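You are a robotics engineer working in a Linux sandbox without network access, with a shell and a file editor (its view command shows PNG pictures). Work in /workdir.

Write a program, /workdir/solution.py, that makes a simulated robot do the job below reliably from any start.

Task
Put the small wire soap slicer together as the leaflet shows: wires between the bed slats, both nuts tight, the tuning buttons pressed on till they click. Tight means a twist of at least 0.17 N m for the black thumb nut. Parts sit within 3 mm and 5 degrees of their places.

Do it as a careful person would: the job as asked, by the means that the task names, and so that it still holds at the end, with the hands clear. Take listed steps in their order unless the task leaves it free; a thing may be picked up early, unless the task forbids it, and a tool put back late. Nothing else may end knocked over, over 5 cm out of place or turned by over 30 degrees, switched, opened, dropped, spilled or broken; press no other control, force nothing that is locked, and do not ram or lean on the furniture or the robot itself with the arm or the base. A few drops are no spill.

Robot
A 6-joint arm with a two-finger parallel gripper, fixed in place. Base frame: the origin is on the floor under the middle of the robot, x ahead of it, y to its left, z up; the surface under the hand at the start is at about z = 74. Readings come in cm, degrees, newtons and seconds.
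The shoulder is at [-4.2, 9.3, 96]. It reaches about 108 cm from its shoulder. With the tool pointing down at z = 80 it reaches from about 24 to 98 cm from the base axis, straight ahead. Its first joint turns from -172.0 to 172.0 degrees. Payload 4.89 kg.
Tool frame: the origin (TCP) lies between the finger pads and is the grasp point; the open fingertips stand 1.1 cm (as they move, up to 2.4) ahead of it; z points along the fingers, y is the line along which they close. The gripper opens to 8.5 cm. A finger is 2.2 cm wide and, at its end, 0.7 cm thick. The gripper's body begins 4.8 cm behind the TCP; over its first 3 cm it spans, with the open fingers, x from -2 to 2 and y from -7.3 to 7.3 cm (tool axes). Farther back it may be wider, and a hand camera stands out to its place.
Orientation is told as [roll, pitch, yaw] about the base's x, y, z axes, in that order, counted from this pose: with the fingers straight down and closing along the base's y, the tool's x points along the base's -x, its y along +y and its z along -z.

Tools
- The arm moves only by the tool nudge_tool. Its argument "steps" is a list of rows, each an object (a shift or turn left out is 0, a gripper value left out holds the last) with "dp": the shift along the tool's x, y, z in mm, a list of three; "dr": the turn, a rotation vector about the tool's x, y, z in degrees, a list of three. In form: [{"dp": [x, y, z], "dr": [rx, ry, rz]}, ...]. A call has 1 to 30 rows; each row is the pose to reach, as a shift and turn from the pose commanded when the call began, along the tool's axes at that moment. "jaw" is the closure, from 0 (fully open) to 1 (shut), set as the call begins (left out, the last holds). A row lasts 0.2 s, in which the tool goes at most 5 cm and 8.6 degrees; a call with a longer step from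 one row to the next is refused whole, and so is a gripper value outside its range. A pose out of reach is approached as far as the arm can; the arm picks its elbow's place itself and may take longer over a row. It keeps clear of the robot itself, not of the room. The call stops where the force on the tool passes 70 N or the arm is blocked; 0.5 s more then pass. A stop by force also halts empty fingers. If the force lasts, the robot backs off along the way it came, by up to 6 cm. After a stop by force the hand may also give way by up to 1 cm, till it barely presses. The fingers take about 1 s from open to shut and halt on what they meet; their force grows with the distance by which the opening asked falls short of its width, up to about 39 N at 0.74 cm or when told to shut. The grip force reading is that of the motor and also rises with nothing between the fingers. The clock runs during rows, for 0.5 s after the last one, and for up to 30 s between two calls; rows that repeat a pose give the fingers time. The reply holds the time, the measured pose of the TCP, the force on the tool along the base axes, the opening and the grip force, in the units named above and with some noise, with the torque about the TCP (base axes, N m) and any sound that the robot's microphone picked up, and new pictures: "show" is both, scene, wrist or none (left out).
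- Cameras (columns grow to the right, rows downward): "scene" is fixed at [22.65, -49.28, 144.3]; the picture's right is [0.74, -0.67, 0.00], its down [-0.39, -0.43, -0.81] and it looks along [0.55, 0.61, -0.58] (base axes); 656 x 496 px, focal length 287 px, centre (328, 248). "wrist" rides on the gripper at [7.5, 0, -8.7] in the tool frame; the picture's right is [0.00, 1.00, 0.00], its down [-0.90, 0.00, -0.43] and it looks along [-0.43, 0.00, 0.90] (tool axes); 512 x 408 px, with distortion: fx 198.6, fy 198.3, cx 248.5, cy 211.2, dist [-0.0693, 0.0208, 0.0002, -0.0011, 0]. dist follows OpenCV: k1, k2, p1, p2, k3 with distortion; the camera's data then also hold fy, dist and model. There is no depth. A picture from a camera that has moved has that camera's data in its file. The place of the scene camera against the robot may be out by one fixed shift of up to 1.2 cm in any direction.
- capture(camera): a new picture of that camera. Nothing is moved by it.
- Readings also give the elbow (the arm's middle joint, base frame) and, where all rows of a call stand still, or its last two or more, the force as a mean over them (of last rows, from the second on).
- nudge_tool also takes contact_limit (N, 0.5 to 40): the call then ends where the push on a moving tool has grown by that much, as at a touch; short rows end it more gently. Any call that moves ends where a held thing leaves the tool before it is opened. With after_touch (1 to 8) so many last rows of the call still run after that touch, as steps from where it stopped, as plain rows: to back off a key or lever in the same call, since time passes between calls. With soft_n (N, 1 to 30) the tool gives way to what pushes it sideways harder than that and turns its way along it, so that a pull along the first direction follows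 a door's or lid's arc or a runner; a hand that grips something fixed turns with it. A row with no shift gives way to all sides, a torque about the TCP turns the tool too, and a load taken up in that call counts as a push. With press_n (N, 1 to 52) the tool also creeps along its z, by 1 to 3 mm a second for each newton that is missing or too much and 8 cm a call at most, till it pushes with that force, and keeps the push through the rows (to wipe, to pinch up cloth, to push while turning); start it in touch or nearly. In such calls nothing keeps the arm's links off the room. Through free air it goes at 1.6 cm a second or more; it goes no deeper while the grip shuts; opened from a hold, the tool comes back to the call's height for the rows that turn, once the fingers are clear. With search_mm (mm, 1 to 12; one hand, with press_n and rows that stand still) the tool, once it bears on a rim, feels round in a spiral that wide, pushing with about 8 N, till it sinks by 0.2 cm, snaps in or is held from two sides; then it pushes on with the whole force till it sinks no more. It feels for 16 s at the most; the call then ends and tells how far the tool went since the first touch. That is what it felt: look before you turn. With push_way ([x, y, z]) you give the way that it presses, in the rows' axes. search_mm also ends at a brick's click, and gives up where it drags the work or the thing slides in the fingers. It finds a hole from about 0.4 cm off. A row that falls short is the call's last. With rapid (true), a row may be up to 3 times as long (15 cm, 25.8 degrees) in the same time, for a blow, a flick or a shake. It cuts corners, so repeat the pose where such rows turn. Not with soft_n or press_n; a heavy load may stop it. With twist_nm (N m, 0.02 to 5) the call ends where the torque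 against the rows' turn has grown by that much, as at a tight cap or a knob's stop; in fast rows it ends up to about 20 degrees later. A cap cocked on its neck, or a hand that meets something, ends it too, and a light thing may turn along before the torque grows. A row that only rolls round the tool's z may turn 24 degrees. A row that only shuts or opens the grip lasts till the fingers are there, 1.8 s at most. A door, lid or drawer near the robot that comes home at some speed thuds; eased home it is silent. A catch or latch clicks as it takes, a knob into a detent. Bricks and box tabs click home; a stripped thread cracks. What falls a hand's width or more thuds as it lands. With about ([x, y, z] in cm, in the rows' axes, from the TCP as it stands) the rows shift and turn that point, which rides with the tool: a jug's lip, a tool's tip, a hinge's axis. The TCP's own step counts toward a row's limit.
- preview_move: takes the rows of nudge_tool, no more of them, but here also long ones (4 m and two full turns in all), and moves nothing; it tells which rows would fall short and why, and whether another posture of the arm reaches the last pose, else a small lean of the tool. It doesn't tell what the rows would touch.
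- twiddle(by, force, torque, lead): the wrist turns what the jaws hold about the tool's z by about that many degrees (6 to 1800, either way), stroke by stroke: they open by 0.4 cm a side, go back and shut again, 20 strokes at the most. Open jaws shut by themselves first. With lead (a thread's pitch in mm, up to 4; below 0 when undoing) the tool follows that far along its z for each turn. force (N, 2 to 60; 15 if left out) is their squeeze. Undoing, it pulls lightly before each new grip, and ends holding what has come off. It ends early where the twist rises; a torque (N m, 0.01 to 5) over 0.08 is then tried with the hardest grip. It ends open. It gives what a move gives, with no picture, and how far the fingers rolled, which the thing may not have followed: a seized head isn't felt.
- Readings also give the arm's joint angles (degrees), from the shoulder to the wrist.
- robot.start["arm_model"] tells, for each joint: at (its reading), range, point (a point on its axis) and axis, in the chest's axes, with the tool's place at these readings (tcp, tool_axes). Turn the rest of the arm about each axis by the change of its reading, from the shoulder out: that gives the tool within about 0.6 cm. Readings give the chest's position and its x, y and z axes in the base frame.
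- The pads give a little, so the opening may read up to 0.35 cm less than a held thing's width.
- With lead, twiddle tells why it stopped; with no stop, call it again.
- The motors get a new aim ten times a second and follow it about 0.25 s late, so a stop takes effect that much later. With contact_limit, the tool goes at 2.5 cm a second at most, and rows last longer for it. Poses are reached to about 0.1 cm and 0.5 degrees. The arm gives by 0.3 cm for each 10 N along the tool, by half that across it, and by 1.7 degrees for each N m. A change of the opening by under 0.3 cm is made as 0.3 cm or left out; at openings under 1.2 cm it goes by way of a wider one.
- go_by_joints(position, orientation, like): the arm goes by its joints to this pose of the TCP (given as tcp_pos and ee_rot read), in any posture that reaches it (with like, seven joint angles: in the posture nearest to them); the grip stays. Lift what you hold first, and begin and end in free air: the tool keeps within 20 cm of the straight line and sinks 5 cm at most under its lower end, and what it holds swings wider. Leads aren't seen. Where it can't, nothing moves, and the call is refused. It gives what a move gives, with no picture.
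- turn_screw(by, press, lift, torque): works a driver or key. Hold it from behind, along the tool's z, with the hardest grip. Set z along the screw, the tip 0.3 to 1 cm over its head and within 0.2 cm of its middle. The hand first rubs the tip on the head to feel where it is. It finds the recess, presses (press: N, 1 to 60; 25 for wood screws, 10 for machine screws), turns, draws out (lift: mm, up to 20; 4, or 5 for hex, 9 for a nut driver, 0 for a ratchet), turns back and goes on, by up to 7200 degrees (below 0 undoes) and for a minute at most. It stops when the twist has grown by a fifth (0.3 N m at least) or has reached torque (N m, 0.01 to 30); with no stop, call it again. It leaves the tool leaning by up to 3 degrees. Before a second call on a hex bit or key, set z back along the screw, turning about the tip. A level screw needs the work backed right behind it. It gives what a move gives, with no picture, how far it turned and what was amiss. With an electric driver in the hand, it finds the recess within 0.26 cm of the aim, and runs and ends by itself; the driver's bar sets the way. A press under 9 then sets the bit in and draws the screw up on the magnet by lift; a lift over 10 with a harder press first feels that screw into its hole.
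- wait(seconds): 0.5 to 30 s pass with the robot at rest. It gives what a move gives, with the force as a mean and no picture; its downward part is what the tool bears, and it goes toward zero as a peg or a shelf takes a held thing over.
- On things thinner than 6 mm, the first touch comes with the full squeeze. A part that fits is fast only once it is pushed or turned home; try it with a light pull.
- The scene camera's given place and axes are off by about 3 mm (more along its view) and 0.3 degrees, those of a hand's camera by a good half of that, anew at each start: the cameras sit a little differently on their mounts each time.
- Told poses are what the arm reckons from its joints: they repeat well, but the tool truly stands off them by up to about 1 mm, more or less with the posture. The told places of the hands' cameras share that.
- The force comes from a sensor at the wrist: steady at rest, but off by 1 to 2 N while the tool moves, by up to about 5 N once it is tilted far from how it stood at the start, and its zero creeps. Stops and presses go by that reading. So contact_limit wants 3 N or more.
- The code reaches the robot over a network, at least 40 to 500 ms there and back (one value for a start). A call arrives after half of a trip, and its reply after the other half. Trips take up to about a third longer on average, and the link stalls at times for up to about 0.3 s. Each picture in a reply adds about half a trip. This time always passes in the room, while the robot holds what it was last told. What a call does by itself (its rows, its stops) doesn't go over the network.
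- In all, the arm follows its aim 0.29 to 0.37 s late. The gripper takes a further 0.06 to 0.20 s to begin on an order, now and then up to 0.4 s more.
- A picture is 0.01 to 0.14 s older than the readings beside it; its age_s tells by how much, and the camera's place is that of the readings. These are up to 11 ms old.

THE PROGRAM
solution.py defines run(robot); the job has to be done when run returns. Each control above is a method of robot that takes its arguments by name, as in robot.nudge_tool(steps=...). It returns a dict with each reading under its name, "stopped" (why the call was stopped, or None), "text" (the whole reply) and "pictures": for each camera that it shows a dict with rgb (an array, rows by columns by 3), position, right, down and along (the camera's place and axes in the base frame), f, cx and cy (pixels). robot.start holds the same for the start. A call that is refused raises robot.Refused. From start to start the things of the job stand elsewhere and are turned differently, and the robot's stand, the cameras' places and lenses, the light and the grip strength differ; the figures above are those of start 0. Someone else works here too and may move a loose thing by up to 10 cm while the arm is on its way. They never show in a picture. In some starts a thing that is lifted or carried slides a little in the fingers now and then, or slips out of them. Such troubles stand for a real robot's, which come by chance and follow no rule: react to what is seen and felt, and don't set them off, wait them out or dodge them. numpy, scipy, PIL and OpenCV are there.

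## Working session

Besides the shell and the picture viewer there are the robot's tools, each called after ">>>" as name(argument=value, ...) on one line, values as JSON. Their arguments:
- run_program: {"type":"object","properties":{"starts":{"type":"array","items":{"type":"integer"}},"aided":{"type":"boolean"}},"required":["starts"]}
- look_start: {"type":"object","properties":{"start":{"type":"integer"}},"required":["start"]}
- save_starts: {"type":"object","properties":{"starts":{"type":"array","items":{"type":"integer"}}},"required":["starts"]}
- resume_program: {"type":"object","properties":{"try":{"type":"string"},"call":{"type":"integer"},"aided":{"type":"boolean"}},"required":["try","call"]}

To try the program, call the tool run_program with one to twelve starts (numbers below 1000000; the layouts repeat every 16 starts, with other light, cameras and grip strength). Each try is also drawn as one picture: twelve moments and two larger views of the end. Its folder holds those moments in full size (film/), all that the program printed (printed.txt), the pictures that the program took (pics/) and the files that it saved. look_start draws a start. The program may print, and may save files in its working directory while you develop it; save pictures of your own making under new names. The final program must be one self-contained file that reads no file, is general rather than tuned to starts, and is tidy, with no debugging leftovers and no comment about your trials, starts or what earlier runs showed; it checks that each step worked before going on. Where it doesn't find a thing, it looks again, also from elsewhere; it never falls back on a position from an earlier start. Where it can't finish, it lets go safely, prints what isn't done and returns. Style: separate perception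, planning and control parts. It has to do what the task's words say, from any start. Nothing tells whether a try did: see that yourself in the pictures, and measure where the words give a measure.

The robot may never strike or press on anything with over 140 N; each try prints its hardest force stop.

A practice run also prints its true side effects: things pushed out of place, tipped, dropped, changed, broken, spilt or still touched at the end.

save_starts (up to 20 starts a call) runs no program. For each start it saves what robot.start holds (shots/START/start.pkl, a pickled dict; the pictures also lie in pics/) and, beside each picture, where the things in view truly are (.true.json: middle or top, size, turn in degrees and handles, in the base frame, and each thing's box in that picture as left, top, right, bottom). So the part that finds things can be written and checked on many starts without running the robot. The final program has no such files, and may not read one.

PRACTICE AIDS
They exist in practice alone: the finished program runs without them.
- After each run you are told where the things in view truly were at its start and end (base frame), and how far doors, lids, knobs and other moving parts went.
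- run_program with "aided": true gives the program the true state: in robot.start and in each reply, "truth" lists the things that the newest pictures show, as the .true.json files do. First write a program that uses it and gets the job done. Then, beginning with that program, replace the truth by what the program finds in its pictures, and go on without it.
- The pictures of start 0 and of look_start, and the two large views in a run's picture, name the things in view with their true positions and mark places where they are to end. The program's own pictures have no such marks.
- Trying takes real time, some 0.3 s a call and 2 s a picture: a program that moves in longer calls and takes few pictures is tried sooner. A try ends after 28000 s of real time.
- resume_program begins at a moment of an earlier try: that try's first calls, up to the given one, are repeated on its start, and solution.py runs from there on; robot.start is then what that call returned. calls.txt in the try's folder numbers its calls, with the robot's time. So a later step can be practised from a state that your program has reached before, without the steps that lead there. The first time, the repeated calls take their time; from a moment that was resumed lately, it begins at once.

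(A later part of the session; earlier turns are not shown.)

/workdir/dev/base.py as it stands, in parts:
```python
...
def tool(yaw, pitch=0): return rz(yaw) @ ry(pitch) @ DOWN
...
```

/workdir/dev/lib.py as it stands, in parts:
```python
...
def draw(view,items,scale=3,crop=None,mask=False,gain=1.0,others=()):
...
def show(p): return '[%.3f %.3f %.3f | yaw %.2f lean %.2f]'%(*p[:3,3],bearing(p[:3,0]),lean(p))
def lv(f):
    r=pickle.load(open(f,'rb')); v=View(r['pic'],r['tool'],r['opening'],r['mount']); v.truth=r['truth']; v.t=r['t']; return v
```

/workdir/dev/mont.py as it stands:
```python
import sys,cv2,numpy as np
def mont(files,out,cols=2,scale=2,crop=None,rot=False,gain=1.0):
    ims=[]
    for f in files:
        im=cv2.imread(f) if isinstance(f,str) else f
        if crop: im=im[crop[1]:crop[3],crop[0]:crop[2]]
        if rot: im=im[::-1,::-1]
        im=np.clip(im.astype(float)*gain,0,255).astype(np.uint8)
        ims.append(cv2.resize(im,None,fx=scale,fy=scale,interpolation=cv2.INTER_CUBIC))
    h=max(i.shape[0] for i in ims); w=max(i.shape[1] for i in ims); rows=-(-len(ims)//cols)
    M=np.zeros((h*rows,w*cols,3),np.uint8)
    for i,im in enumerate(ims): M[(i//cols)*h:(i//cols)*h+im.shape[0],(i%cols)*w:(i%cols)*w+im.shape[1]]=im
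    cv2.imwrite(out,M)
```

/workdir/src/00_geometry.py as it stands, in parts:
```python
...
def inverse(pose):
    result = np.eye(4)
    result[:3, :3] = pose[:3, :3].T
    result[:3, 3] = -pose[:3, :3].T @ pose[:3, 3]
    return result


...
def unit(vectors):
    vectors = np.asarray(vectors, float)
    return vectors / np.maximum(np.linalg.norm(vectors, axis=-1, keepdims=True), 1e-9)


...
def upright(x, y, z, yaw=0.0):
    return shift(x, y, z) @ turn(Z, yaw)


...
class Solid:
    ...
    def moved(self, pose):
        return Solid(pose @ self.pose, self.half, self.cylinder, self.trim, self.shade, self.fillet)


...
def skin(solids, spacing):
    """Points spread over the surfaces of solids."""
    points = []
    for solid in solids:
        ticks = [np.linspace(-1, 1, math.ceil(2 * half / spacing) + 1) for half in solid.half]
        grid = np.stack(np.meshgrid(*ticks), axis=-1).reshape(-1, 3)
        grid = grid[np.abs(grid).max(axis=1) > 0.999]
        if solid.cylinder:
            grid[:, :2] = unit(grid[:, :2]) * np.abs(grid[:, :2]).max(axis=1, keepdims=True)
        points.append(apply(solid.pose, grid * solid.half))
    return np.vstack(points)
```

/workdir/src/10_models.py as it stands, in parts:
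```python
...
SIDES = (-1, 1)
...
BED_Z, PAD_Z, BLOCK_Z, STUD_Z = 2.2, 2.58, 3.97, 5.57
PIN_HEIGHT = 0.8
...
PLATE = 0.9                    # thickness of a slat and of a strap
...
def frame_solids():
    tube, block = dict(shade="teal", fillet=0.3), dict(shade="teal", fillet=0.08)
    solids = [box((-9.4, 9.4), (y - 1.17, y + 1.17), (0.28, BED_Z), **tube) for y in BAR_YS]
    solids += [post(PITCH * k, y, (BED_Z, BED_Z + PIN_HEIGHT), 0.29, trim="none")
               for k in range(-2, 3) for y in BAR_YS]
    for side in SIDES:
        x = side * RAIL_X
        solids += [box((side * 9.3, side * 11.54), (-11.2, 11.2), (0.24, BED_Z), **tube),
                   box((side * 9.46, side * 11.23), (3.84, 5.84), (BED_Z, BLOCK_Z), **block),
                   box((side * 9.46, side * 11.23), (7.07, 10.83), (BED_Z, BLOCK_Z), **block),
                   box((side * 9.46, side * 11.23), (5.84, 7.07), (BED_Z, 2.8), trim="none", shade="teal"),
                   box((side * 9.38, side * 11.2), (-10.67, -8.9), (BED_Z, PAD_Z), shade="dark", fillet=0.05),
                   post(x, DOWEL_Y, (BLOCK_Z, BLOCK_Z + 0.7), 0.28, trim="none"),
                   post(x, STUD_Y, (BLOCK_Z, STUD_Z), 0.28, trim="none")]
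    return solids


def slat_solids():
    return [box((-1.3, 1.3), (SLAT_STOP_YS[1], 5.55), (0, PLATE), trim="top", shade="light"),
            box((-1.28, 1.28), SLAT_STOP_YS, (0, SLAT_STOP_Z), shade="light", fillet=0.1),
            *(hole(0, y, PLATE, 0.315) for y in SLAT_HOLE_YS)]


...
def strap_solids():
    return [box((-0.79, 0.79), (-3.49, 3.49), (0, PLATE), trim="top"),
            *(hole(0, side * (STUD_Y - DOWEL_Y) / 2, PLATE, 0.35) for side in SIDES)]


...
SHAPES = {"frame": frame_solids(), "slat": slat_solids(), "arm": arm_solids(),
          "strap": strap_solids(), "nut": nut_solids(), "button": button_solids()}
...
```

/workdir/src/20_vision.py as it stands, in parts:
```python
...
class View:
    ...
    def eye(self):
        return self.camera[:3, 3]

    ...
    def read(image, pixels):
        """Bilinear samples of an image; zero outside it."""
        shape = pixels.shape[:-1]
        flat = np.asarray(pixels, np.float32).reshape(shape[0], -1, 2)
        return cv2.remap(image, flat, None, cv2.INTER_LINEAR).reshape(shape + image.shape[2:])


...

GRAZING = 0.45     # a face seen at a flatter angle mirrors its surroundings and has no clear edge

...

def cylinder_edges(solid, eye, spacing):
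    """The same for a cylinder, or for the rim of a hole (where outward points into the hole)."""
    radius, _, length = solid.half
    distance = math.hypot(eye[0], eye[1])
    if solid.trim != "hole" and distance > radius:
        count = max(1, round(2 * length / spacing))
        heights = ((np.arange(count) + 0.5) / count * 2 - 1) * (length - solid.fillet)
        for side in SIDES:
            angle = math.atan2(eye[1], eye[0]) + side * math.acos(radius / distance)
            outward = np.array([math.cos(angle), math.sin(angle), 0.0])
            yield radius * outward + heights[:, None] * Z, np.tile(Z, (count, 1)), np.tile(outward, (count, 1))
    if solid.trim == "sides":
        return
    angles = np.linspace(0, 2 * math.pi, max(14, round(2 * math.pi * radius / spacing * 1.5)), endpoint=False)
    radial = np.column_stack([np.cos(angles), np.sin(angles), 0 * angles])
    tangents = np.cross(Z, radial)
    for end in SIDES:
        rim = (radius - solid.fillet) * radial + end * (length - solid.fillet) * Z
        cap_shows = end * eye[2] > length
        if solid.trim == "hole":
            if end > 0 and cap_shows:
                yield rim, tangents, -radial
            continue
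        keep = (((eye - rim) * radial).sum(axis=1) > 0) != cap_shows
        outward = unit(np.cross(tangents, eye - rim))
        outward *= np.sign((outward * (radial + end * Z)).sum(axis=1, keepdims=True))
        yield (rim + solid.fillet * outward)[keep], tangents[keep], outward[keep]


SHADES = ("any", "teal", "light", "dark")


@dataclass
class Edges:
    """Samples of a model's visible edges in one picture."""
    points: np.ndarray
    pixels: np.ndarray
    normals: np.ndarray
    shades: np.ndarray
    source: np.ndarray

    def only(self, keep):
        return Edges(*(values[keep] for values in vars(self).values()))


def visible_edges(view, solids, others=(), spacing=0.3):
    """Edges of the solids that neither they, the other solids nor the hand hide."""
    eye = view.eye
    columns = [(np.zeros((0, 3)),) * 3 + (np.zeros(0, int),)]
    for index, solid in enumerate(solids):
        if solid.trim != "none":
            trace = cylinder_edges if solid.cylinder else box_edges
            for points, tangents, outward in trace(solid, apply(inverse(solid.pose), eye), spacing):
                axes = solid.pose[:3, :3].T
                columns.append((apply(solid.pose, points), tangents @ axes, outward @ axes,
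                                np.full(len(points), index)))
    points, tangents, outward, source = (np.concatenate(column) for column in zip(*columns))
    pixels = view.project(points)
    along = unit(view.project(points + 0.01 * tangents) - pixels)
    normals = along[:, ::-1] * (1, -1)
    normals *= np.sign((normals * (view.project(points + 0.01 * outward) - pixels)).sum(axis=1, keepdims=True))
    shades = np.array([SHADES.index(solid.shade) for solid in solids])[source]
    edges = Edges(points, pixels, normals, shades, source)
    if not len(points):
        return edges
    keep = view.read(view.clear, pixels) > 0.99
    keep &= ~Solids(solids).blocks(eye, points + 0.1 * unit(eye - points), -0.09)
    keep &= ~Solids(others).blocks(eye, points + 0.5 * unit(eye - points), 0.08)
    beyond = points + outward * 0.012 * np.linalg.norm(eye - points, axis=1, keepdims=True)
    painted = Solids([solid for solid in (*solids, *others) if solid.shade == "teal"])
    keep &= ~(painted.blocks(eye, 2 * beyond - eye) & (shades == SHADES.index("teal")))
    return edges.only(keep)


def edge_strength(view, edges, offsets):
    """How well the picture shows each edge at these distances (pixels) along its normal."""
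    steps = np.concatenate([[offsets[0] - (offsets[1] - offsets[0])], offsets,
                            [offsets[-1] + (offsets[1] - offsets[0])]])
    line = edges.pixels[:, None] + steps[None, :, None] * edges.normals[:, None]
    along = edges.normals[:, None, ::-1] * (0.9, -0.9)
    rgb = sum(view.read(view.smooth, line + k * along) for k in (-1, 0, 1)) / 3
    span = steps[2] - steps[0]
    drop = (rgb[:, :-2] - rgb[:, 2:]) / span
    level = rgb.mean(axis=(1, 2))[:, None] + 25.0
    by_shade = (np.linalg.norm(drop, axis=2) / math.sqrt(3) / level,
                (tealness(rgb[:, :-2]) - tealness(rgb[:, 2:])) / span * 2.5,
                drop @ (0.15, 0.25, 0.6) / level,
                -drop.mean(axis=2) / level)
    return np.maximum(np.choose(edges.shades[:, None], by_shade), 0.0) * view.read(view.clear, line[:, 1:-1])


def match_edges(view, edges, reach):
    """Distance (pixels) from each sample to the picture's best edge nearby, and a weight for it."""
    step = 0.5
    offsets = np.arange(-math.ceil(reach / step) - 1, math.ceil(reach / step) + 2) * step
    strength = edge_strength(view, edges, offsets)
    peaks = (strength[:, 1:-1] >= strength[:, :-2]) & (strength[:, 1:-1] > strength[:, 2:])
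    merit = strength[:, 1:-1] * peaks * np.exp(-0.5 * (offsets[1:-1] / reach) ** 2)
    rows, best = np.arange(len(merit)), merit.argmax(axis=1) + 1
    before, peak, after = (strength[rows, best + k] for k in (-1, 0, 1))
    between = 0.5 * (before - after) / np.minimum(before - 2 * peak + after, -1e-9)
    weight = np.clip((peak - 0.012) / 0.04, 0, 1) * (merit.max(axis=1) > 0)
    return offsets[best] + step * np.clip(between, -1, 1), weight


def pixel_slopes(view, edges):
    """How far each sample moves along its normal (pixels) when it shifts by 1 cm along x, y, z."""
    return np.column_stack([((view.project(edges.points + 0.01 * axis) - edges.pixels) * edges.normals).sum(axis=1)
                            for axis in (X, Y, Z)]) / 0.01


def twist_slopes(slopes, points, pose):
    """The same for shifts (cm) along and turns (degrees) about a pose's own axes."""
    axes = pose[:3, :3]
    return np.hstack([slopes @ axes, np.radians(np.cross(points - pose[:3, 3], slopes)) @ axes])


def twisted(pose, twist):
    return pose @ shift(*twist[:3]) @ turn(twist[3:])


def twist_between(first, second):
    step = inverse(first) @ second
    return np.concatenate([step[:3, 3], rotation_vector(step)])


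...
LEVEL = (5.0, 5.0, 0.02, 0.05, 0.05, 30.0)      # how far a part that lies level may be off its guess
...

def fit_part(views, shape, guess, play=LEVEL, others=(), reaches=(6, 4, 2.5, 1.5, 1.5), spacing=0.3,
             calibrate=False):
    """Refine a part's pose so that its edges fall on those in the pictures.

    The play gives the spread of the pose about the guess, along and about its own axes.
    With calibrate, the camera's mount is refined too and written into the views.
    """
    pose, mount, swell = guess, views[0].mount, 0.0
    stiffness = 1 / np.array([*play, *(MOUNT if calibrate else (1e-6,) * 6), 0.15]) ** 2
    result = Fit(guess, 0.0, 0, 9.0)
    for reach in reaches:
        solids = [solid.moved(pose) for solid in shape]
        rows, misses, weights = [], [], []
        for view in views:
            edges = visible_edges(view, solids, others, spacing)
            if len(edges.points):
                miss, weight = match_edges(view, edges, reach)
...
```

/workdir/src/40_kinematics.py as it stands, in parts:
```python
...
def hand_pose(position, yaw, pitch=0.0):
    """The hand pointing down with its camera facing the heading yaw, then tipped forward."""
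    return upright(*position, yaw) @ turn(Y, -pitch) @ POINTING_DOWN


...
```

```bash
cd /workdir && cat dev/build.py dev/dbg.py dev/lib.py dev/e1.py dev/e2.py; head -c 3000 runs/010_start11/printed.txt
```

```text
import glob,sys
src=''.join(open(f).read() for f in sorted(glob.glob('/workdir/src/*.py')))
for extra in sys.argv[1:]: src+='\n\n'+open(extra).read()
open('/workdir/solution.py','w').write(src.rstrip()+'\n')
compile(src,'solution.py','exec')
import pickle as _pk
np.set_printoptions(precision=3,suppress=True,linewidth=160)
def show(p): return '[%.2f %.2f %.2f|%.1f %.1f]'%(*p[:3,3],bearing(p[:3,0]),lean(p))
_look=Hand.look; _n=[0]
def _look2(self,*a,**k):
    v=_look(self,*a,**k); _n[0]+=1
    pic=dict(self.reading['pictures']['wrist']); pic['rgb']=np.asarray(pic['rgb'],np.uint8)
    _pk.dump(dict(pic=pic,tool=v.tool,opening=v.opening,mount=v.mount,truth=self.reading.get('truth'),t=self.reading['t']),open('v%03d.pkl'%_n[0],'wb')); v.n=_n[0]
    return v
Hand.look=_look2
def truths(r):
    T={}
    for t in r['truth']:
        k={'slicer frame':'frame','four wire arm':'arm','bed slat':'slat','bearing strap':'strap','black thumb nut':'nut','tuning button':'button'}.get(t['name'])
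        if k: T.setdefault(k,[]).append(upright(*t['centre'][:2],t['foot_top_z'][0],t['yaw']))
    return T
import glob,pickle,sys,json,os,time
sys.path.insert(0,'/workdir/dev')
from mont import mont
for _f in sorted(glob.glob('/workdir/src/*.py')): exec(compile(open(_f).read(),_f,'exec'))
np.set_printoptions(precision=3,suppress=True,linewidth=160)
def tool_of(r):
    T=shift(*r['tcp_pos']); T[:3,:3]=Rotation.from_euler('xyz',r['ee_rot'],degrees=True).as_matrix()@np.diag([-1.,1,-1]); return T
def old_view(f,opening=8.5):
    r=pickle.load(open(f,'rb')); v=View(r['pictures']['wrist'],np.eye(4),opening); v.tool=v.told@inverse(LENS); return v
def draw(view,items,scale=3,crop=None,mask=False,gain=1.0,others=()):
    im=np.clip(view.rgb[...,::-1]*gain,0,255).astype(np.uint8)
    if mask: im[view.clear<.5]=(im[view.clear<.5]*.6+[0,0,90]).astype(np.uint8)
    im=cv2.resize(im,None,fx=scale,fy=scale,interpolation=cv2.INTER_CUBIC)
    P=[]
    for shape,pose in items:
        e=visible_edges(view,[s.moved(pose) for s in shape],others)
        if not len(e.points): continue
        m,w=match_edges(view,e,1.5)
        for p,mm,ww in zip(e.pixels,m,w):
            q=(p+.5)*scale-.5; P.append(q)
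            cv2.circle(im,(int(q[0]*16),int(q[1]*16)),16,(0,0,255) if ww>.5 and abs(mm)<1 else (255,0,0),-1,cv2.LINE_AA,4)
    if crop=='auto' and P:
        P=np.array(P); lo=np.maximum(P.min(0)-12*scale,0).astype(int); hi=(P.max(0)+12*scale).astype(int); im=im[lo[1]:hi[1],lo[0]:hi[0]]
    elif crop and crop!='auto': im=im[crop[1]*scale:crop[3]*scale,crop[0]*scale:crop[2]*scale]
    return im
def show(p): return '[%.3f %.3f %.3f | yaw %.2f lean %.2f]'%(*p[:3,3],bearing(p[:3,0]),lean(p))
def lv(f):
    r=pickle.load(open(f,'rb')); v=View(r['pic'],r['tool'],r['opening'],r['mount']); v.truth=r['truth']; v.t=r['t']; return v
def run(robot):
    h=Hand(robot); K=h.kinematics; T=truths(robot.start); print(K.posture(h.pose), robot.start['joint angles'])
    F=T['frame'][0]; c=apply(F,(0,0,13)); pan=bearing(c)-10
    def err(tag): print(tag,'aim->meas',twist_between(h.aim,h.pose),'F',h.force,h.reading['wrist_torque'],'w',h.opening,'t',h.reading['t'])
    h.move(hand_pose(c+(0,0,10),45),opening=1.0); vs=[]
    for y in (0,-120,120):
        h.move(hand_pose(c,pan+y)); vs.append(h.look()); err('looked'); print(K.posture(h.pose),h.reading['joint angles'])
    f=fit_part(vs,SHAPES['frame'],F,calibrate=True); h.mount=vs[0].mount; F=f.pose; print(show(F),f.support,twist_between(np.eye(4),h.mount))
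    S=T['slat'][0]
    G=hand_pose((0,-5.2,3.95),0)
    h.move(shift(0,0,8)@S@G,opening=2.5); v=h.look(); f=fit_part([v],SHAPES['slat'],S); print('slat',show(f.pose),f.support)
    h.move(shift(0,0,3.5)@f.pose@G); v2=h.look(); f=fit_part([v2],SHAPES['slat'],f.pose); S=f.pose; print('slat',show(f.pose),f.support)
    h.move(S@G,speed=1.5); err('down'); h.rest(5,opening=0); err('shut')
    inhand=inverse(h.pose)@S
    h.move(shift(0,0,6)@h.aim); err('lifted')
    seat=F@shift(-2*PITCH,BAR_YS[0]-SLAT_HOLE_YS[0],BED_Z)
    hover=lambda d: shift(0,0,1.5)@seat@shift(*d)@inverse(inhand)
    h.move(shift(0,0,4)@hover((0,0,0)),hover((0,0,0))); v=h.look()
    fs=[s.moved(F) for s in SHAPES['frame']]
    f=fit_part([v],SHAPES['slat'],v.tool@inhand,play=(.3,.1,.1,2,2,2),others=fs); print('inhand',twist_between(v.tool@inhand,f.pose),f.support,f.count); inhand=inverse(v.tool)@f.pose
    f=fit_part([v],SHAPES['frame'],F,others=[s.moved(v.tool@inhand) for s in SHAPES['slat']]); print('frame',twist_between(F,f.pose),f.support,f.count)
    for d in [(0,0),(.05,0),(-.05,0),(0,.05),(0,-.05),(.1,0),(-.1,0),(0,.1),(0,-.1),(.15,0),(-.15,0),(0,.15),(0,-.15),(0,0)]:
        h.move(hover((*d,-.5))); h.rest(2); f0=h.force; t0=h.reading['t']; a=h.aim
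        st=h.follow([shift(0,0,-.15*k)@a for k in range(1,10)],contact_limit=4)
        print(d,'rel',twist_between(seat,h.pose@inhand),'F',h.force-f0,h.reading['wrist_torque'],'dt %.1f'%(h.reading['t']-t0),st and st[:18])
        h.move(hover((*d,-.5)))
    v=h.look(); f=fit_part([v],SHAPES['slat'],v.tool@inhand,play=(.3,.1,.1,2,2,2),others=fs); print('inhand',twist_between(v.tool@inhand,f.pose),f.support,f.count)
    h.follow([shift(0,0,-.15*k)@a for k in range(1,10)],contact_limit=4); h.rest(3,opening=2); h.move(shift(0,0,8)@h.aim); h.look()
def run(robot):
    h=Hand(robot); P=hand_pose((52,46,85),-46); h.move(P)
    def pr(tag): print(tag,twist_between(P,h.pose),h.reading['joint angles'])
    pr('start')
    for k in (1,2,3,4,5,6,5,4,3,2,1,0,-1,-2):
        h.follow([P@turn(Z,.15*k)]); pr('yaw %.2f'%(.15*k))
    for k in (0,1,2,3,4,5,4,3,2,1,0,-1):
        h.follow([P@shift(.03*k,0,0)]); pr('x %.2f'%(.03*k))
    for k in (0,1,2,3,4,5,4,3,2,1,0):
        h.follow([P@shift(0,0,.2*k)]); pr('z %.2f'%(.2*k))
    for k in range(3): h.rest(5); pr('rest')
start [ 0.091 -0.079  0.03   0.3   -0.    -0.1  ] [33.2, 31.2, 0.0, 94.9, 125.9, 90.1, 79.1]
yaw 0.15 [ 0.014 -0.     0.01   0.1    0.     0.3  ] [33.1, 31.2, 0.0, 94.9, 126.1, 90.0, 79.4]
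yaw 0.30 [ 0.028 -0.     0.     0.1    0.     0.3  ] [33.1, 31.2, 0.0, 94.9, 126.1, 90.0, 79.4]
yaw 0.45 [ 0.028 -0.     0.     0.1    0.     0.3  ] [33.1, 31.2, 0.0, 94.9, 126.1, 90.0, 79.4]
yaw 0.60 [ 0.028 -0.     0.     0.1    0.     0.3  ] [33.1, 31.2, 0.0, 94.9, 126.1, 90.0, 79.4]
yaw 0.75 [ 0.028 -0.     0.     0.1    0.001  0.8  ] [33.1, 31.2, 0.0, 94.9, 126.1, 90.0, 79.9]
yaw 0.90 [ 0.021 -0.007  0.     0.1    0.001  0.8  ] [33.1, 31.2, 0.0, 94.9, 126.1, 90.0, 79.9]
yaw 0.75 [ 0.021 -0.007  0.     0.1    0.001  0.8  ] [33.1, 31.2, 0.0, 94.9, 126.1, 90.0, 79.9]
yaw 0.60 [ 0.021 -0.007  0.     0.1    0.001  0.8  ] [33.1, 31.2, 0.0, 94.9, 126.1, 90.0, 79.9]
yaw 0.45 [ 0.021 -0.007  0.     0.1    0.     0.3  ] [33.1, 31.2, 0.0, 94.9, 126.1, 90.0, 79.4]
yaw 0.30 [ 0.021 -0.007  0.     0.1    0.     0.3  ] [33.1, 31.2, 0.0, 94.9, 126.1, 90.0, 79.4]
yaw 0.15 [ 0.021 -0.007  0.     0.1    0.     0.3  ] [33.1, 31.2, 0.0, 94.9, 126.1, 90.0, 79.4]
yaw 0.00 [ 0.021 -0.007  0.     0.1   -0.    -0.2  ] [33.1, 31.2, 0.0, 94.9, 126.1, 90.0, 78.9]
yaw -0.15 [ 0.021 -0.007  0.     0.1   -0.    -0.2  ] [33.1, 31.2, 0.0, 94.9, 126.1, 90.0, 78.9]
yaw -0.30 [ 0.021 -0.007  0.     0.1   -0.    -0.2  ] [33.1, 31.2, 0.0, 94.9, 126.1, 90.0, 78.9]
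x 0.00 [ 0.021 -0.007  0.     0.1   -0.    -0.2  ] [33.1, 31.2, 0.0, 94.9, 126.1, 90.0, 78.9]
x 0.03 [ 0.021 -0.007  0.     0.1   -0.    -0.2  ] [33.1, 31.2, 0.0, 94.9, 126.1, 90.0, 78.9]
x 0.06 [ 0.021 -0.007  0.     0.1   -0.    -0.2  ] [33.1, 31.2, 0.0, 94.9, 126.1, 90.0, 78.9]
x 0.09 [ 0.141 -0.002  0.     0.1   -0.    -0.2  ] [33.2, 31.2, 0.0, 94.9, 126.0, 90.0, 79.0]
x 0.12 [ 0.134 -0.009 -0.01   0.1   -0.    -0.2  ] [33.2, 31.2, 0.0, 94.9, 126.0, 90.0, 79.0]
x 0.15 [ 0.134 -0.009 -0.01   0.1   -0.    -0.2  ] [33.2, 31.2, 0.0, 94.9, 126.0, 90.0, 79.0]
x 0.12 [ 0.134 -0.009 -0.01   0.1   -0.    -0.2  ] [33.2, 31.2, 0.0, 94.9, 126.0, 90.0, 79.0]
x 0.09 [ 0.134 -0.009 -0.01   0.1   -0.    -0.2  ] [33.2, 31.2, 0.0, 94.9, 126.0, 90.0, 79.0]
x 0.06 [ 0.134 -0.009 -0.01   0.1   -0.    -0.2  ] [33.2, 31.2, 0.0, 94.9, 126.0, 90.0, 79.0]
x 0.03 [ 0.134 -0.009 -0.01   0.1   -0.    -0.2  ] [33.2, 31.2, 0.0, 94.9, 126.0, 90.0, 79.0]
x 0.00 [ 0.013 -0.043 -0.01   0.1   -0.    -0.2  ] [33.1, 31.2, 0.0, 94.9, 126.1, 90.0, 78.9]
x -0.03 [ 0.035 -0.036  0.     0.1   -0.    -0.2  ] [33.1, 31.2, 0.0, 94.9, 126.1, 90.0, 78.9]
z 0.00 [ 0.035 -0.036  0.     0.1   -0.    -0.2  ] [33.1, 31.2, 0.0, 94.9, 126.1, 90.0, 78.9]
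z 0.20 [ 0.014 -0.     0.2    0.1   -0.    -0.2  ] [33.1, 31.4, 0.0, 95.0, 126.3, 90.0, 78.9]
z 0.40 [ 0.021 -0.007  0.39   0.1   -0.    -0.2  ] [33.1, 31.5, 0.0, 95.1, 126.6, 90.0, 78.9]
z 0.60 [ 0.028 -0.029  0.63   0.1   -0.    -0.2  ] [33.1, 31.7, 0.0, 95.2, 126.8, 90.0, 78.9]
z 0.80 [ 0.014 -0.014  0.82   0.1   -0.    -0.2  ] [33.1
```

```bash
cd /workdir && cat > /tmp/t.py <<'E'
exec(open('/workdir/dev/lib.py').read())
ims=[draw(lv('runs/009_start11/v%03d.pkl'%k),[],scale=2) for k in (2,5,6,8)]
cv2.imwrite('pics/a.png',np.vstack([np.hstack(ims[:2]),np.hstack(ims[2:])]))
E
python /tmp/t.py; cat runs/009_start11/printed.txt; cat dev/mont.py
```

```text
(16.70356374696379, 16.70353972318213, np.float64(19.712549785384645)) [16.7, -11.6, 0.0, 118.8, 107.2, 90.0, 16.7]
looked aim->meas [-0.001  0.045 -0.01  -0.1    0.1    0.02 ] F [ 0.38 -0.26 -0.01] [0.02, 0.09, 0.0] w 1.01 t 5.0
(29.898432090349253, 1.5984322261518522, np.float64(24.182234273354993)) [29.9, 31.4, 0.0, 91.1, 122.4, 89.9, 1.6]
looked aim->meas [ 0.029 -0.031 -0.01  -0.     0.2    0.12 ] F [ 0.16 -0.37  0.13] [0.05, 0.02, 0.02] w 1.05 t 10.2
(29.870125593176038, 121.67028157148115, np.float64(24.293528739849215)) [29.9, 31.3, 0.0, 91.4, 122.7, 89.8, 121.6]
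looked aim->meas [-0.029  0.03  -0.02  -0.1    0.2   -0.08 ] F [ 0.07 -0.1   0.22] [0.01, 0.02, 0.0] w 1.05 t 19.5
(29.990306408505703, -118.40953309594468, np.float64(24.247059625575268)) [30.0, 31.3, 0.0, 91.2, 122.5, 90.3, -118.4]
[55.69 44.10 74.00|-46.3 0.0] 0.96504707369027 [ 0.015  0.048  0.238 -0.186 -0.149 -0.075]
slat [75.10 37.61 74.80|-44.9 0.0] 0.8617886178861789
slat [75.12 37.62 74.80|-45.0 0.0] 0.956140350877193
down aim->meas [ 0.05   0.006 -0.012 -0.099  0.298 -0.319] F [0.2 0.1 0.2] [-0.01, 0.06, 0.04] w 2.54 t 31.9
shut aim->meas [ 0.057 -0.002 -0.002 -0.1    0.298  0.181] F [0.32 0.25 0.17] [-0.03, 0.06, 0.03] w 0.66 t 34.3
lifted aim->meas [ 0.064 -0.037 -0.002 -0.     0.298  0.18 ] F [ 0.2 -0.2 -0.9] [0.02, 0.07, 0.0] w 0.66 t 35.7
inhand [-0.098 -0.083 -0.033  0.618 -0.636 -2.464] 0.536286442947249 105
frame [-0.035  0.072 -0.002 -0.002 -0.005  0.462] 0.8125 112
(0, 0) rel [-0.01  -0.031  0.737  0.314 -0.035 -0.031] F [ 0.11 -0.22  0.52] [-0.07, 0.07, 0.0] dt 1.6 stopped in row 5: 
(0.05, 0) rel [ 0.067  0.056  0.685 -0.389  0.038 -0.12 ] F [-0.01  0.46  0.66] [-0.04, 0.04, -0.01] dt 1.7 stopped in row 5: 
(-0.05, 0) rel [-0.037 -0.04   0.731  0.014 -0.047  0.274] F [0.04 0.34 0.79] [-0.03, 0.03, 0.0] dt 1.6 stopped in row 5: 
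(0, 0.05) rel [-0.016  0.04   0.721  0.014 -0.047 -0.226] F [ 0.07 -0.06  0.86] [-0.01, 0.04, 0.0] dt 1.6 stopped in row 5: 
(0, -0.05) rel [-0.096 -0.007  0.737  0.31   0.066  0.369] F [ 0.17 -0.1   0.48] [-0.01, 0.08, 0.0] dt 1.7 stopped in row 5: 
(0.1, 0) rel [ 0.116  0.056  0.686 -0.393  0.137 -0.119] F [-0.32  0.05  0.85] [0.07, 0.0, 0.04] dt 1.7 stopped in row 5: 
(-0.1, 0) rel [-0.072 -0.04   0.727  0.31   0.065 -0.131] F [ 0.04 -0.03  0.9 ] [-0.01, 0.05, 0.02] dt 1.7 stopped in row 5: 
(0, 0.1) rel [ 0.065  0.141  0.709  0.122 -0.243 -0.128] F [ 0.34 -0.13  0.42] [0.01, 0.05, 0.0] dt 1.6 stopped in row 5: 
(0, -0.1) rel [-0.043 -0.067  0.713 -0.193  0.145 -0.123] F [ 0.12 -0.63  0.76] [0.09, 0.01, 0.03] dt 1.7 stopped in row 5: 
(0.15, 0) rel [ 0.145 -0.015  0.703 -0.194  0.144  0.377] F [0.27 0.04 0.71] [0.08, 0.0, -0.01] dt 1.6 stopped in row 5: 
(-0.15, 0) rel [-0.08   0.003  0.729  0.122 -0.243 -0.128] F [-0.49 -0.06  1.14] [0.05, -0.02, 0.02] dt 1.6 stopped in row 5: 
(0, 0.15) rel [-0.061  0.095  0.712 -0.093  0.149 -0.125] F [-0.37 -0.72  1.29] [0.08, -0.01, -0.01] dt 1.5 stopped in row 5: 
(0, -0.15) rel [ 0.063 -0.072  0.703 -0.193  0.145 -0.123] F [ 0.4  -0.04  0.72] [0.05, 0.06, -0.01] dt 1.6 stopped in row 5: 
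(0, 0) rel [ 0.005 -0.082  0.719  0.123 -0.242  0.372] F [0.26 0.05 0.81] [0.05, 0.09, 0.0] dt 1.6 stopped in row 5: 
inhand [-0.041  0.017  0.016  0.338 -0.37  -0.214] 0.5002291270208575 107
import sys,cv2,numpy as np
def mont(files,out,cols=2,scale=2,crop=None,rot=False,gain=1.0):
    ims=[]
    for f in files:
        im=cv2.imread(f) if isinstance(f,str) else f
        if crop: im=im[crop[1]:crop[3],crop[0]:crop[2]]
        if rot: im=im[::-1,::-1]
        im=np.clip(im.astype(float)*gain,0,255).astype(np.uint8)
        ims.append(cv2.resize(im,None,fx=scale,fy=scale,interpolation=cv2.INTER_CUBIC))
    h=max(i.shape[0] for i in ims); w=max(i.shape[1] for i in ims); rows=-(-len(ims)//cols)
    M=np.zeros((h*rows,w*cols,3),np.uint8)
    for i,im in enumerate(ims): M[(i//cols)*h:(i//cols)*h+im.shape[0],(i%cols)*w:(i%cols)*w+im.shape[1]]=im
    cv2.imwrite(out,M)
```

View /workdir/pics/a.png

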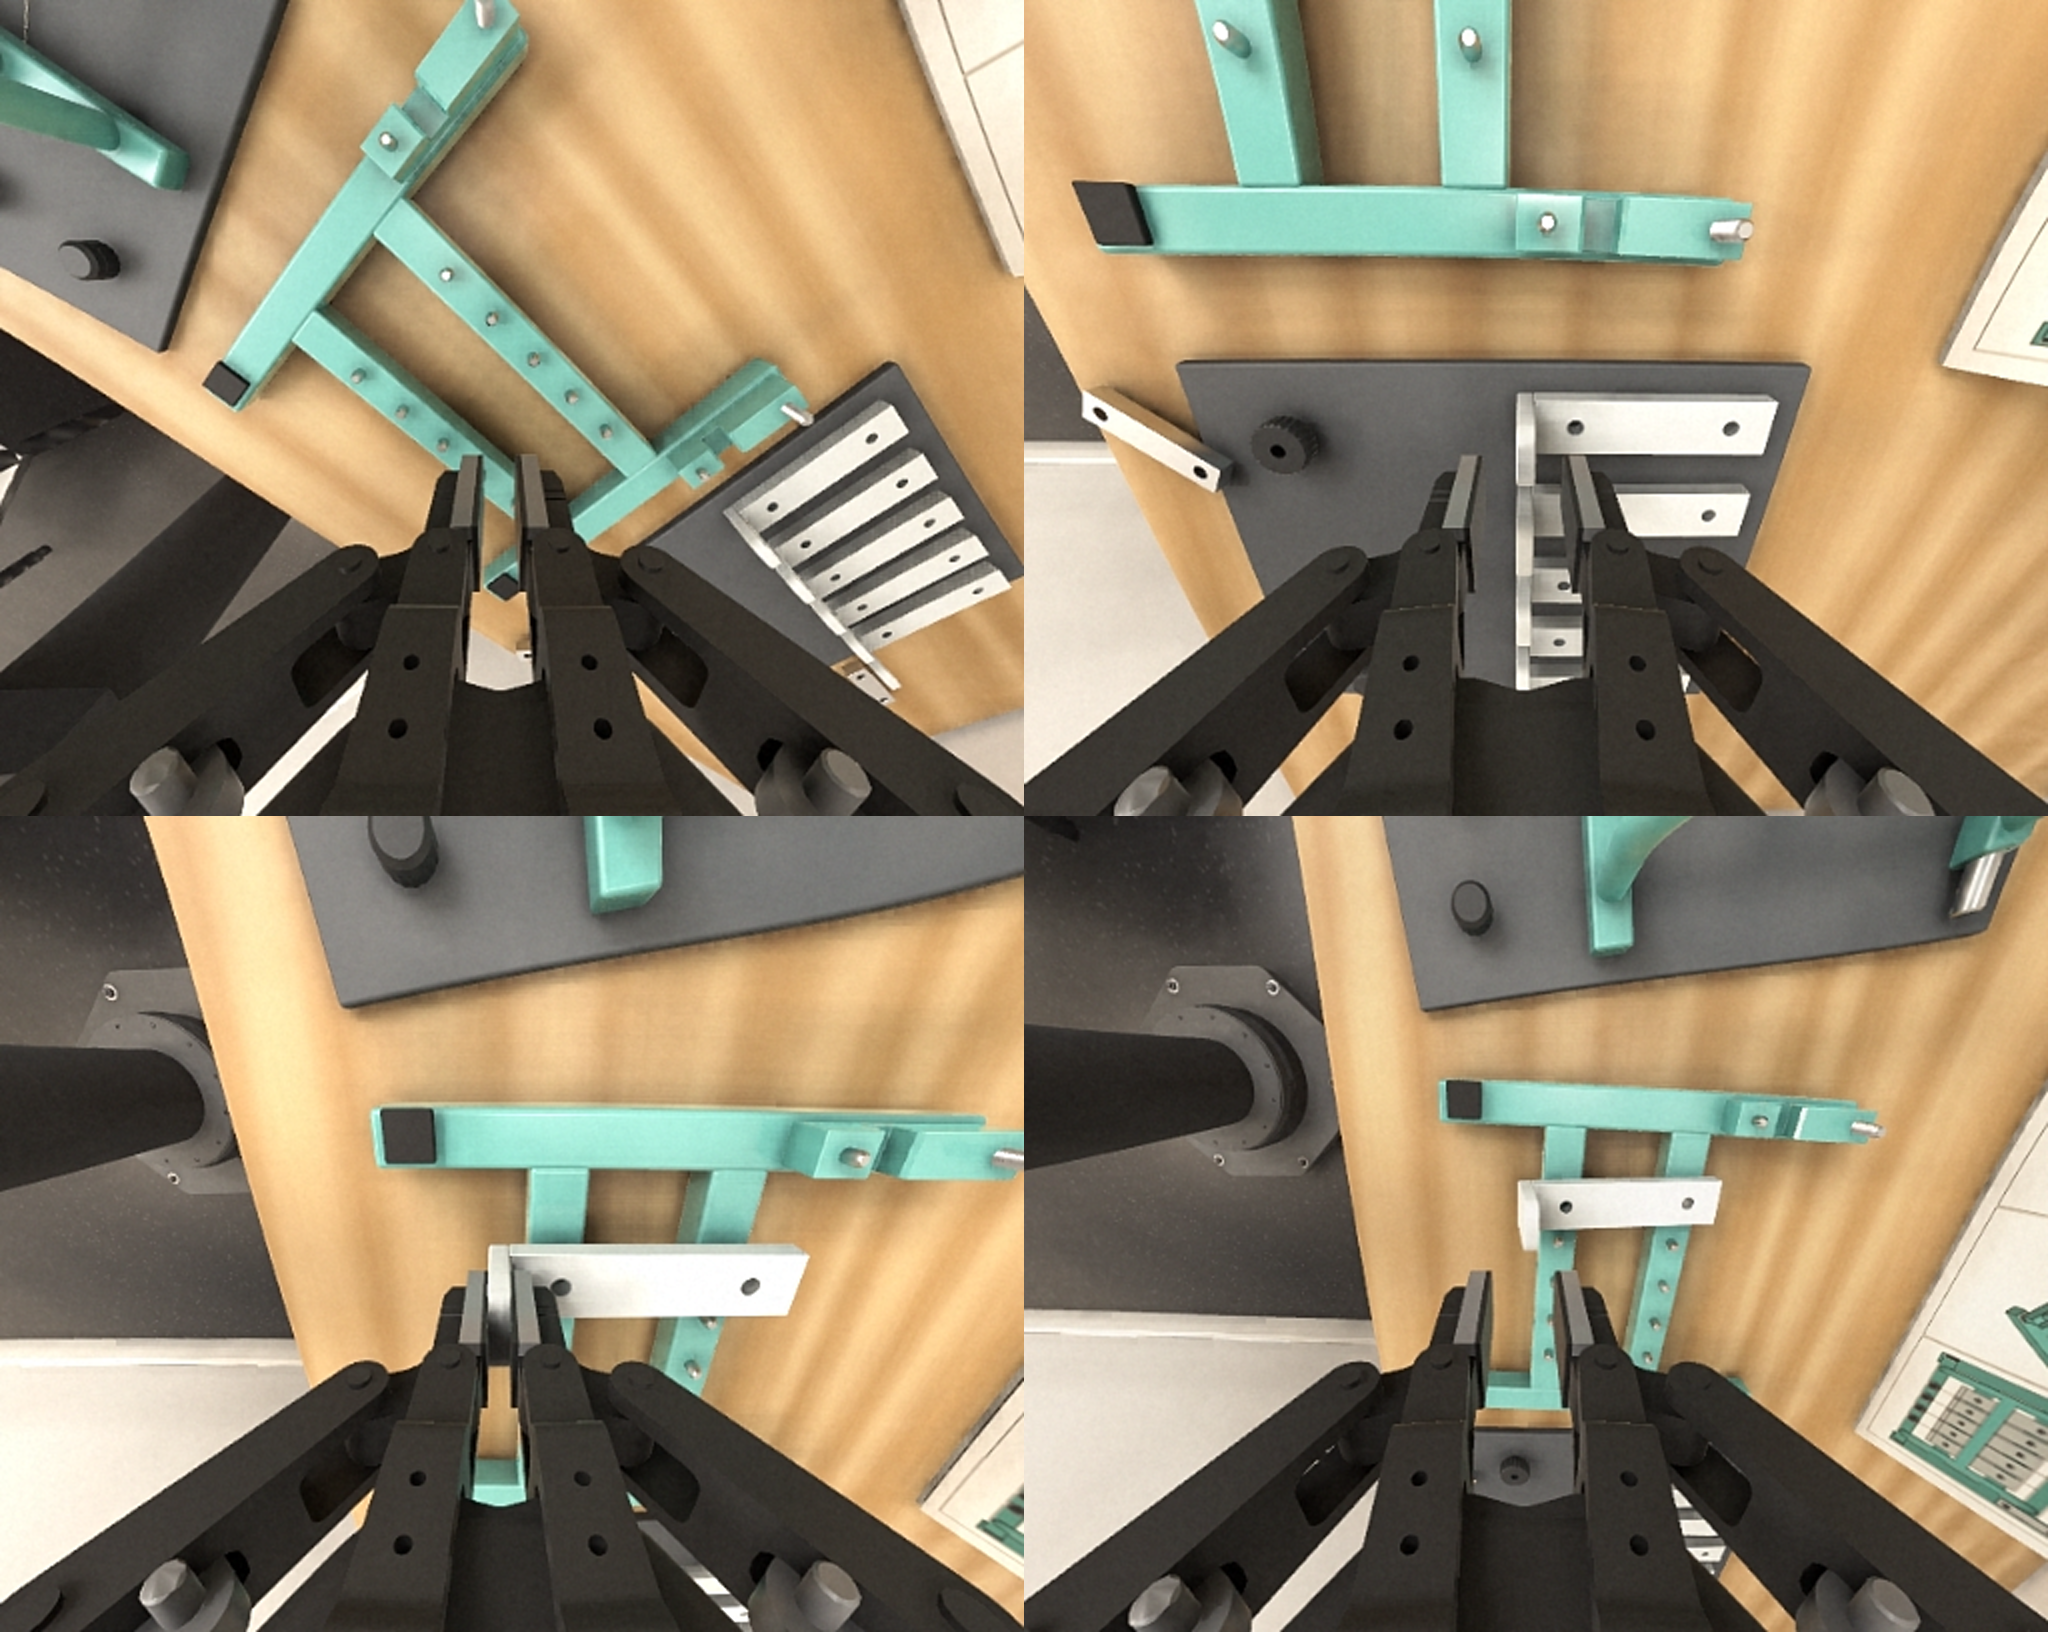

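```bash
cd /workdir && python - <<'E'
import re
s=open('src/20_vision.py').read()
a=s.index('GRAZING = 0.45'); b=s.index('def cylinder_edges')
s=s[:a]+'''GRAZING = 0.45     # paint seen at a flatter angle mirrors its surroundings and has no clear edge
SHADES = ("any", "teal", "light", "dark")     # how a part differs from what lies beside it


def box_edges(solid, eye, spacing):
    """Points, tangents, outward directions and shade of a box's visible edges, in its own frame."""
    for along, (first, second) in enumerate(((1, 2), (0, 2), (0, 1))):
        length = solid.half[along] - min(0.2, solid.half[along] / 2)
        count = max(1, round(2 * length / spacing))
        for signs in itertools.product(SIDES, SIDES):
            faces = np.eye(3)[[first, second]] * np.array(signs)[:, None]
            corner = faces.sum(axis=0) * (solid.half - solid.fillet)
            tangent = np.eye(3)[along]
            facing = faces @ unit(eye - corner)
            outward = unit(np.cross(tangent, eye - corner))
            outward *= np.sign(outward @ faces.sum(axis=0))
            if facing.min() < 0.03 and facing.max() > (GRAZING if solid.shade == "teal" else 0.1):
                bulge, shade = outward, solid.shade
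            elif facing.min() > 0.15 and solid.trim == "creases":
                bulge, shade = unit(faces.sum(axis=0)), "any"
            else:
                continue
            steps = (np.arange(count) + 0.5) / count * 2 * length - length
            points = corner + solid.fillet * bulge + steps[:, None] * tangent
            yield points, np.tile(tangent, (count, 1)), np.tile(outward, (count, 1)), shade


'''+s[b:]
s=s.replace('''            yield radius * outward + heights[:, None] * Z, np.tile(Z, (count, 1)), np.tile(outward, (count, 1))
''','''            yield (radius * outward + heights[:, None] * Z, np.tile(Z, (count, 1)), np.tile(outward, (count, 1)),
                   solid.shade)
''')
s=s.replace("yield rim, tangents, -radial\n","yield rim, tangents, -radial, solid.shade\n")
s=s.replace("tangents[keep], outward[keep]\n","tangents[keep], outward[keep], solid.shade\n")
s=s.replace('''SHADES = ("any", "teal", "light", "dark")


@dataclass
class Edges''','''@dataclass
class Edges''')
s=s.replace('''    shades: np.ndarray
    source: np.ndarray
''','''    shades: np.ndarray
''')
s=s.replace('''    for index, solid in enumerate(solids):
        if solid.trim != "none":''','''    for solid in solids:
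        if solid.trim != "none":''')
s=s.replace("for points, tangents, outward in trace(","for points, tangents, outward, shade in trace(")
s=s.replace("np.full(len(points), index)))","np.full(len(points), SHADES.index(shade))))")
s=s.replace("points, tangents, outward, source = ","points, tangents, outward, shades = ")
s=s.replace('''    shades = np.array([SHADES.index(solid.shade) for solid in solids])[source]
    edges = Edges(points, pixels, normals, shades, source)''','''    edges = Edges(points, pixels, normals, shades)''')
s=s.replace("max(14, round(2 * math.pi * radius / spacing * 1.5))","max(20 if solid.trim == \"hole\" else 10, round(2 * math.pi * radius / spacing * 1.5))")
a=s.index('def match_edges'); b=s.index('def pixel_slopes')
s=s[:a]+'''def edge_peaks(view, edges, reach):
    """Offsets along the normals, the edge strength there, and a weight for each of its peaks."""
    offsets = np.arange(-math.ceil(reach / PROFILE_STEP) - 1, math.ceil(reach / PROFILE_STEP) + 2) * PROFILE_STEP
    strength = edge_strength(view, edges, offsets)
    peaks = np.zeros_like(strength)
    peaks[:, 1:-1] = (strength[:, 1:-1] >= strength[:, :-2]) & (strength[:, 1:-1] > strength[:, 2:])
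    return offsets, strength, peaks * np.clip((strength - 0.012) / 0.04, 0, 1)


def match_edges(view, edges, reach):
    """Distance (pixels) from each sample to the picture's best edge nearby, and a weight for it."""
    offsets, strength, peaks = edge_peaks(view, edges, reach)
    merit = strength * (peaks > 0) * np.exp(-0.5 * (offsets / reach) ** 2)
    rows, best = np.arange(len(merit)), merit[:, 1:-1].argmax(axis=1) + 1
    before, peak, after = (strength[rows, best + k] for k in (-1, 0, 1))
    between = 0.5 * (before - after) / np.minimum(before - 2 * peak + after, -1e-9)
    return offsets[best] + PROFILE_STEP * np.clip(between, -1, 1), peaks[rows, best]


'''+s[b:]
s=s.replace('def edge_strength(view','PROFILE_STEP = 0.5\n\n\ndef edge_strength(view')
s=s.replace('''def fit_part(views, shape, guess, play=LEVEL, others=(), reaches=(6, 4, 2.5, 1.5, 1.5), spacing=0.3,
             calibrate=False):''','''def search_pose(views, shape, guess, play, others, reach, spacing):
    """The pose within reach (pixels) of the guess at which most edges agree with the pictures."""
    solids = [solid.moved(guess) for solid in shape]
    slopes, tables = [], []
    for view in views:
        edges = visible_edges(view, solids, others, spacing)
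        if len(edges.points):
            slopes.append(twist_slopes(pixel_slopes(view, edges), edges.points, guess))
            offsets, _, peaks = edge_peaks(view, edges, 1.5 * reach)
            tables.append(peaks)
    if not slopes:
        return guess
    slopes, table, play = np.vstack(slopes), np.vstack(tables), np.array(play)
    random = np.random.default_rng(0)
    twists = np.zeros((1, 6))
    for jitter, blur in ((reach / 2.5, 1.0 + reach / 8), (reach / 6, 1.3), (0.7, 0.9), (0.3, 0.7)):
        spread = np.linalg.inv(slopes.T @ slopes / len(slopes) / jitter ** 2 + np.diag(play ** -2.0))
        twists = np.vstack([twists, np.repeat(twists, 1500 // len(twists), axis=0)])
        twists[-1500:] += random.standard_normal((1500, 6)) @ np.linalg.cholesky(spread).T
        nearness = np.exp(-0.5 * ((offsets[:, None] - offsets) / blur) ** 2)
        merit = np.minimum(table @ nearness, 1.0)
        merit[:, [0, -1]] = 0.0
        columns = np.clip(np.rint((twists @ slopes.T - offsets[0]) / PROFILE_STEP), 0, len(offsets) - 1)
        scores = merit[np.arange(len(merit)), columns.astype(int)].mean(axis=1)
        twists = twists[np.argsort(0.005 * ((twists / play) ** 2).sum(axis=1) - scores)[:30]]
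    return twisted(guess, twists[0])


def fit_part(views, shape, guess, play=LEVEL, others=(), search=8, reaches=(2.5, 1.5, 1.5), spacing=0.3,
             calibrate=False):''')
s=s.replace("    pose, mount, swell = guess, views[0].mount, 0.0\n","    pose = search_pose(views, shape, guess, play, others, search, 1.5 * spacing) if search else guess\n    mount, swell = views[0].mount, 0.0\n")
open('src/20_vision.py','w').write(s)
m=open('src/10_models.py').read()
m=m.replace('(0, PLATE), trim="top", shade="light")','(0, PLATE), trim="creases", shade="light")').replace('(0, PLATE), trim="top")','(0, PLATE), trim="creases")')
m=m.replace('(BED_Z, BED_Z + PIN_HEIGHT), 0.29, trim="none")','(BED_Z, BED_Z + PIN_HEIGHT), 0.29, fillet=0.08)').replace('(BLOCK_Z, BLOCK_Z + 0.7), 0.28, trim="none")','(BLOCK_Z, BLOCK_Z + 0.7), 0.28, fillet=0.08)').replace('(BLOCK_Z, STUD_Z), 0.28, trim="none")','(BLOCK_Z, STUD_Z), 0.28, fillet=0.08)')
open('src/10_models.py','w').write(m)
E
cat > /tmp/t.py <<'E'
exec(open('/workdir/dev/lib.py').read())
V=[lv('runs/009_start11/v%03d.pkl'%k) for k in range(1,9)]
t=time.time();f=fit_part(V[:3],SHAPES['frame'],upright(55.7,44.1,74,-46),calibrate=True,reaches=(4,2.5,1.5,1.5));print(show(f.pose),f.support,f.error,twist_between(np.eye(4),V[0].mount),time.time()-t);F=f.pose
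for v in V: v.mount=V[0].mount
for v in V: f=fit_part([v],SHAPES['frame'],F); print(twist_between(F,f.pose),f.support,f.count)
S=upright(75.12,37.62,74.8,-45);ims=[]
for v in V[3:5]:
    t=time.time();f=fit_part([v],SHAPES['slat'],S@upright(.3,.3,0,3)); print(show(f.pose),f.support,f.count,time.time()-t); ims.append(draw(v,[(SHAPES['slat'],f.pose)],6,'auto'))
G=hand_pose((0,-5.2,3.95),0)
for v in V[5:7]:
    g=v.tool@inverse(G); f=fit_part([v],SHAPES['slat'],g,play=(.3,.1,.1,2,2,2)); print(twist_between(g,f.pose),f.support); ims.append(draw(v,[(SHAPES['slat'],f.pose)],6,'auto'))
    f=fit_part([v],SHAPES['slat'],g,play=(.3,.1,.05,.3,1,.3)); print(twist_between(g,f.pose),f.support)
mont(ims,'pics/a.png',2,1)
E
python /tmp/t.py
```

```text
[55.686 44.099 74.002 | yaw -46.24 lean 0.01] 0.8875754364882391 0.300408179214333 [ 0.009  0.091  0.228 -0.103 -0.134 -0.067] 0.3909132480621338
[-0.002  0.003  0.001 -0.001 -0.004  0.026] 0.8751796218904205 545
[-0.002 -0.005  0.001 -0.    -0.003 -0.046] 0.9011661340494209 495
[ 0.01   0.001 -0.005 -0.008 -0.004  0.008] 0.8975887404597139 504
[ 0.001  0.017  0.002 -0.004 -0.002 -0.083] 0.8550588890467645 287
[-0.018  0.025  0.006 -0.007 -0.003 -0.074] 0.8255465237314186 271
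[ 0.049  0.013  0.003 -0.002  0.004  0.067] 0.5877222587915553 233
[ 0.022  0.006 -0.    -0.002  0.004  0.037] 0.5576349416377965 219
[ 0.005  0.009 -0.004 -0.001  0.001  0.016] 0.7386891157391579 328
[75.124 37.585 74.798 | yaw -44.81 lean 0.00] 0.9024727025697941 195 0.022606372833251953
[75.131 37.593 74.802 | yaw -45.05 lean 0.00] 0.9576719576719577 189 0.022264957427978516
[ 0.194 -0.053 -0.058  0.215 -1.09   0.224] 0.971830985915493
[ 0.163 -0.069 -0.021 -0.033 -0.445  0.053] 0.9788732394366197
[ 0.137 -0.026 -0.027  0.271  0.311  0.138] 0.9776441206747569
[ 0.128 -0.032 -0.008  0.036  0.25  -0.004] 0.9780648722529093
```

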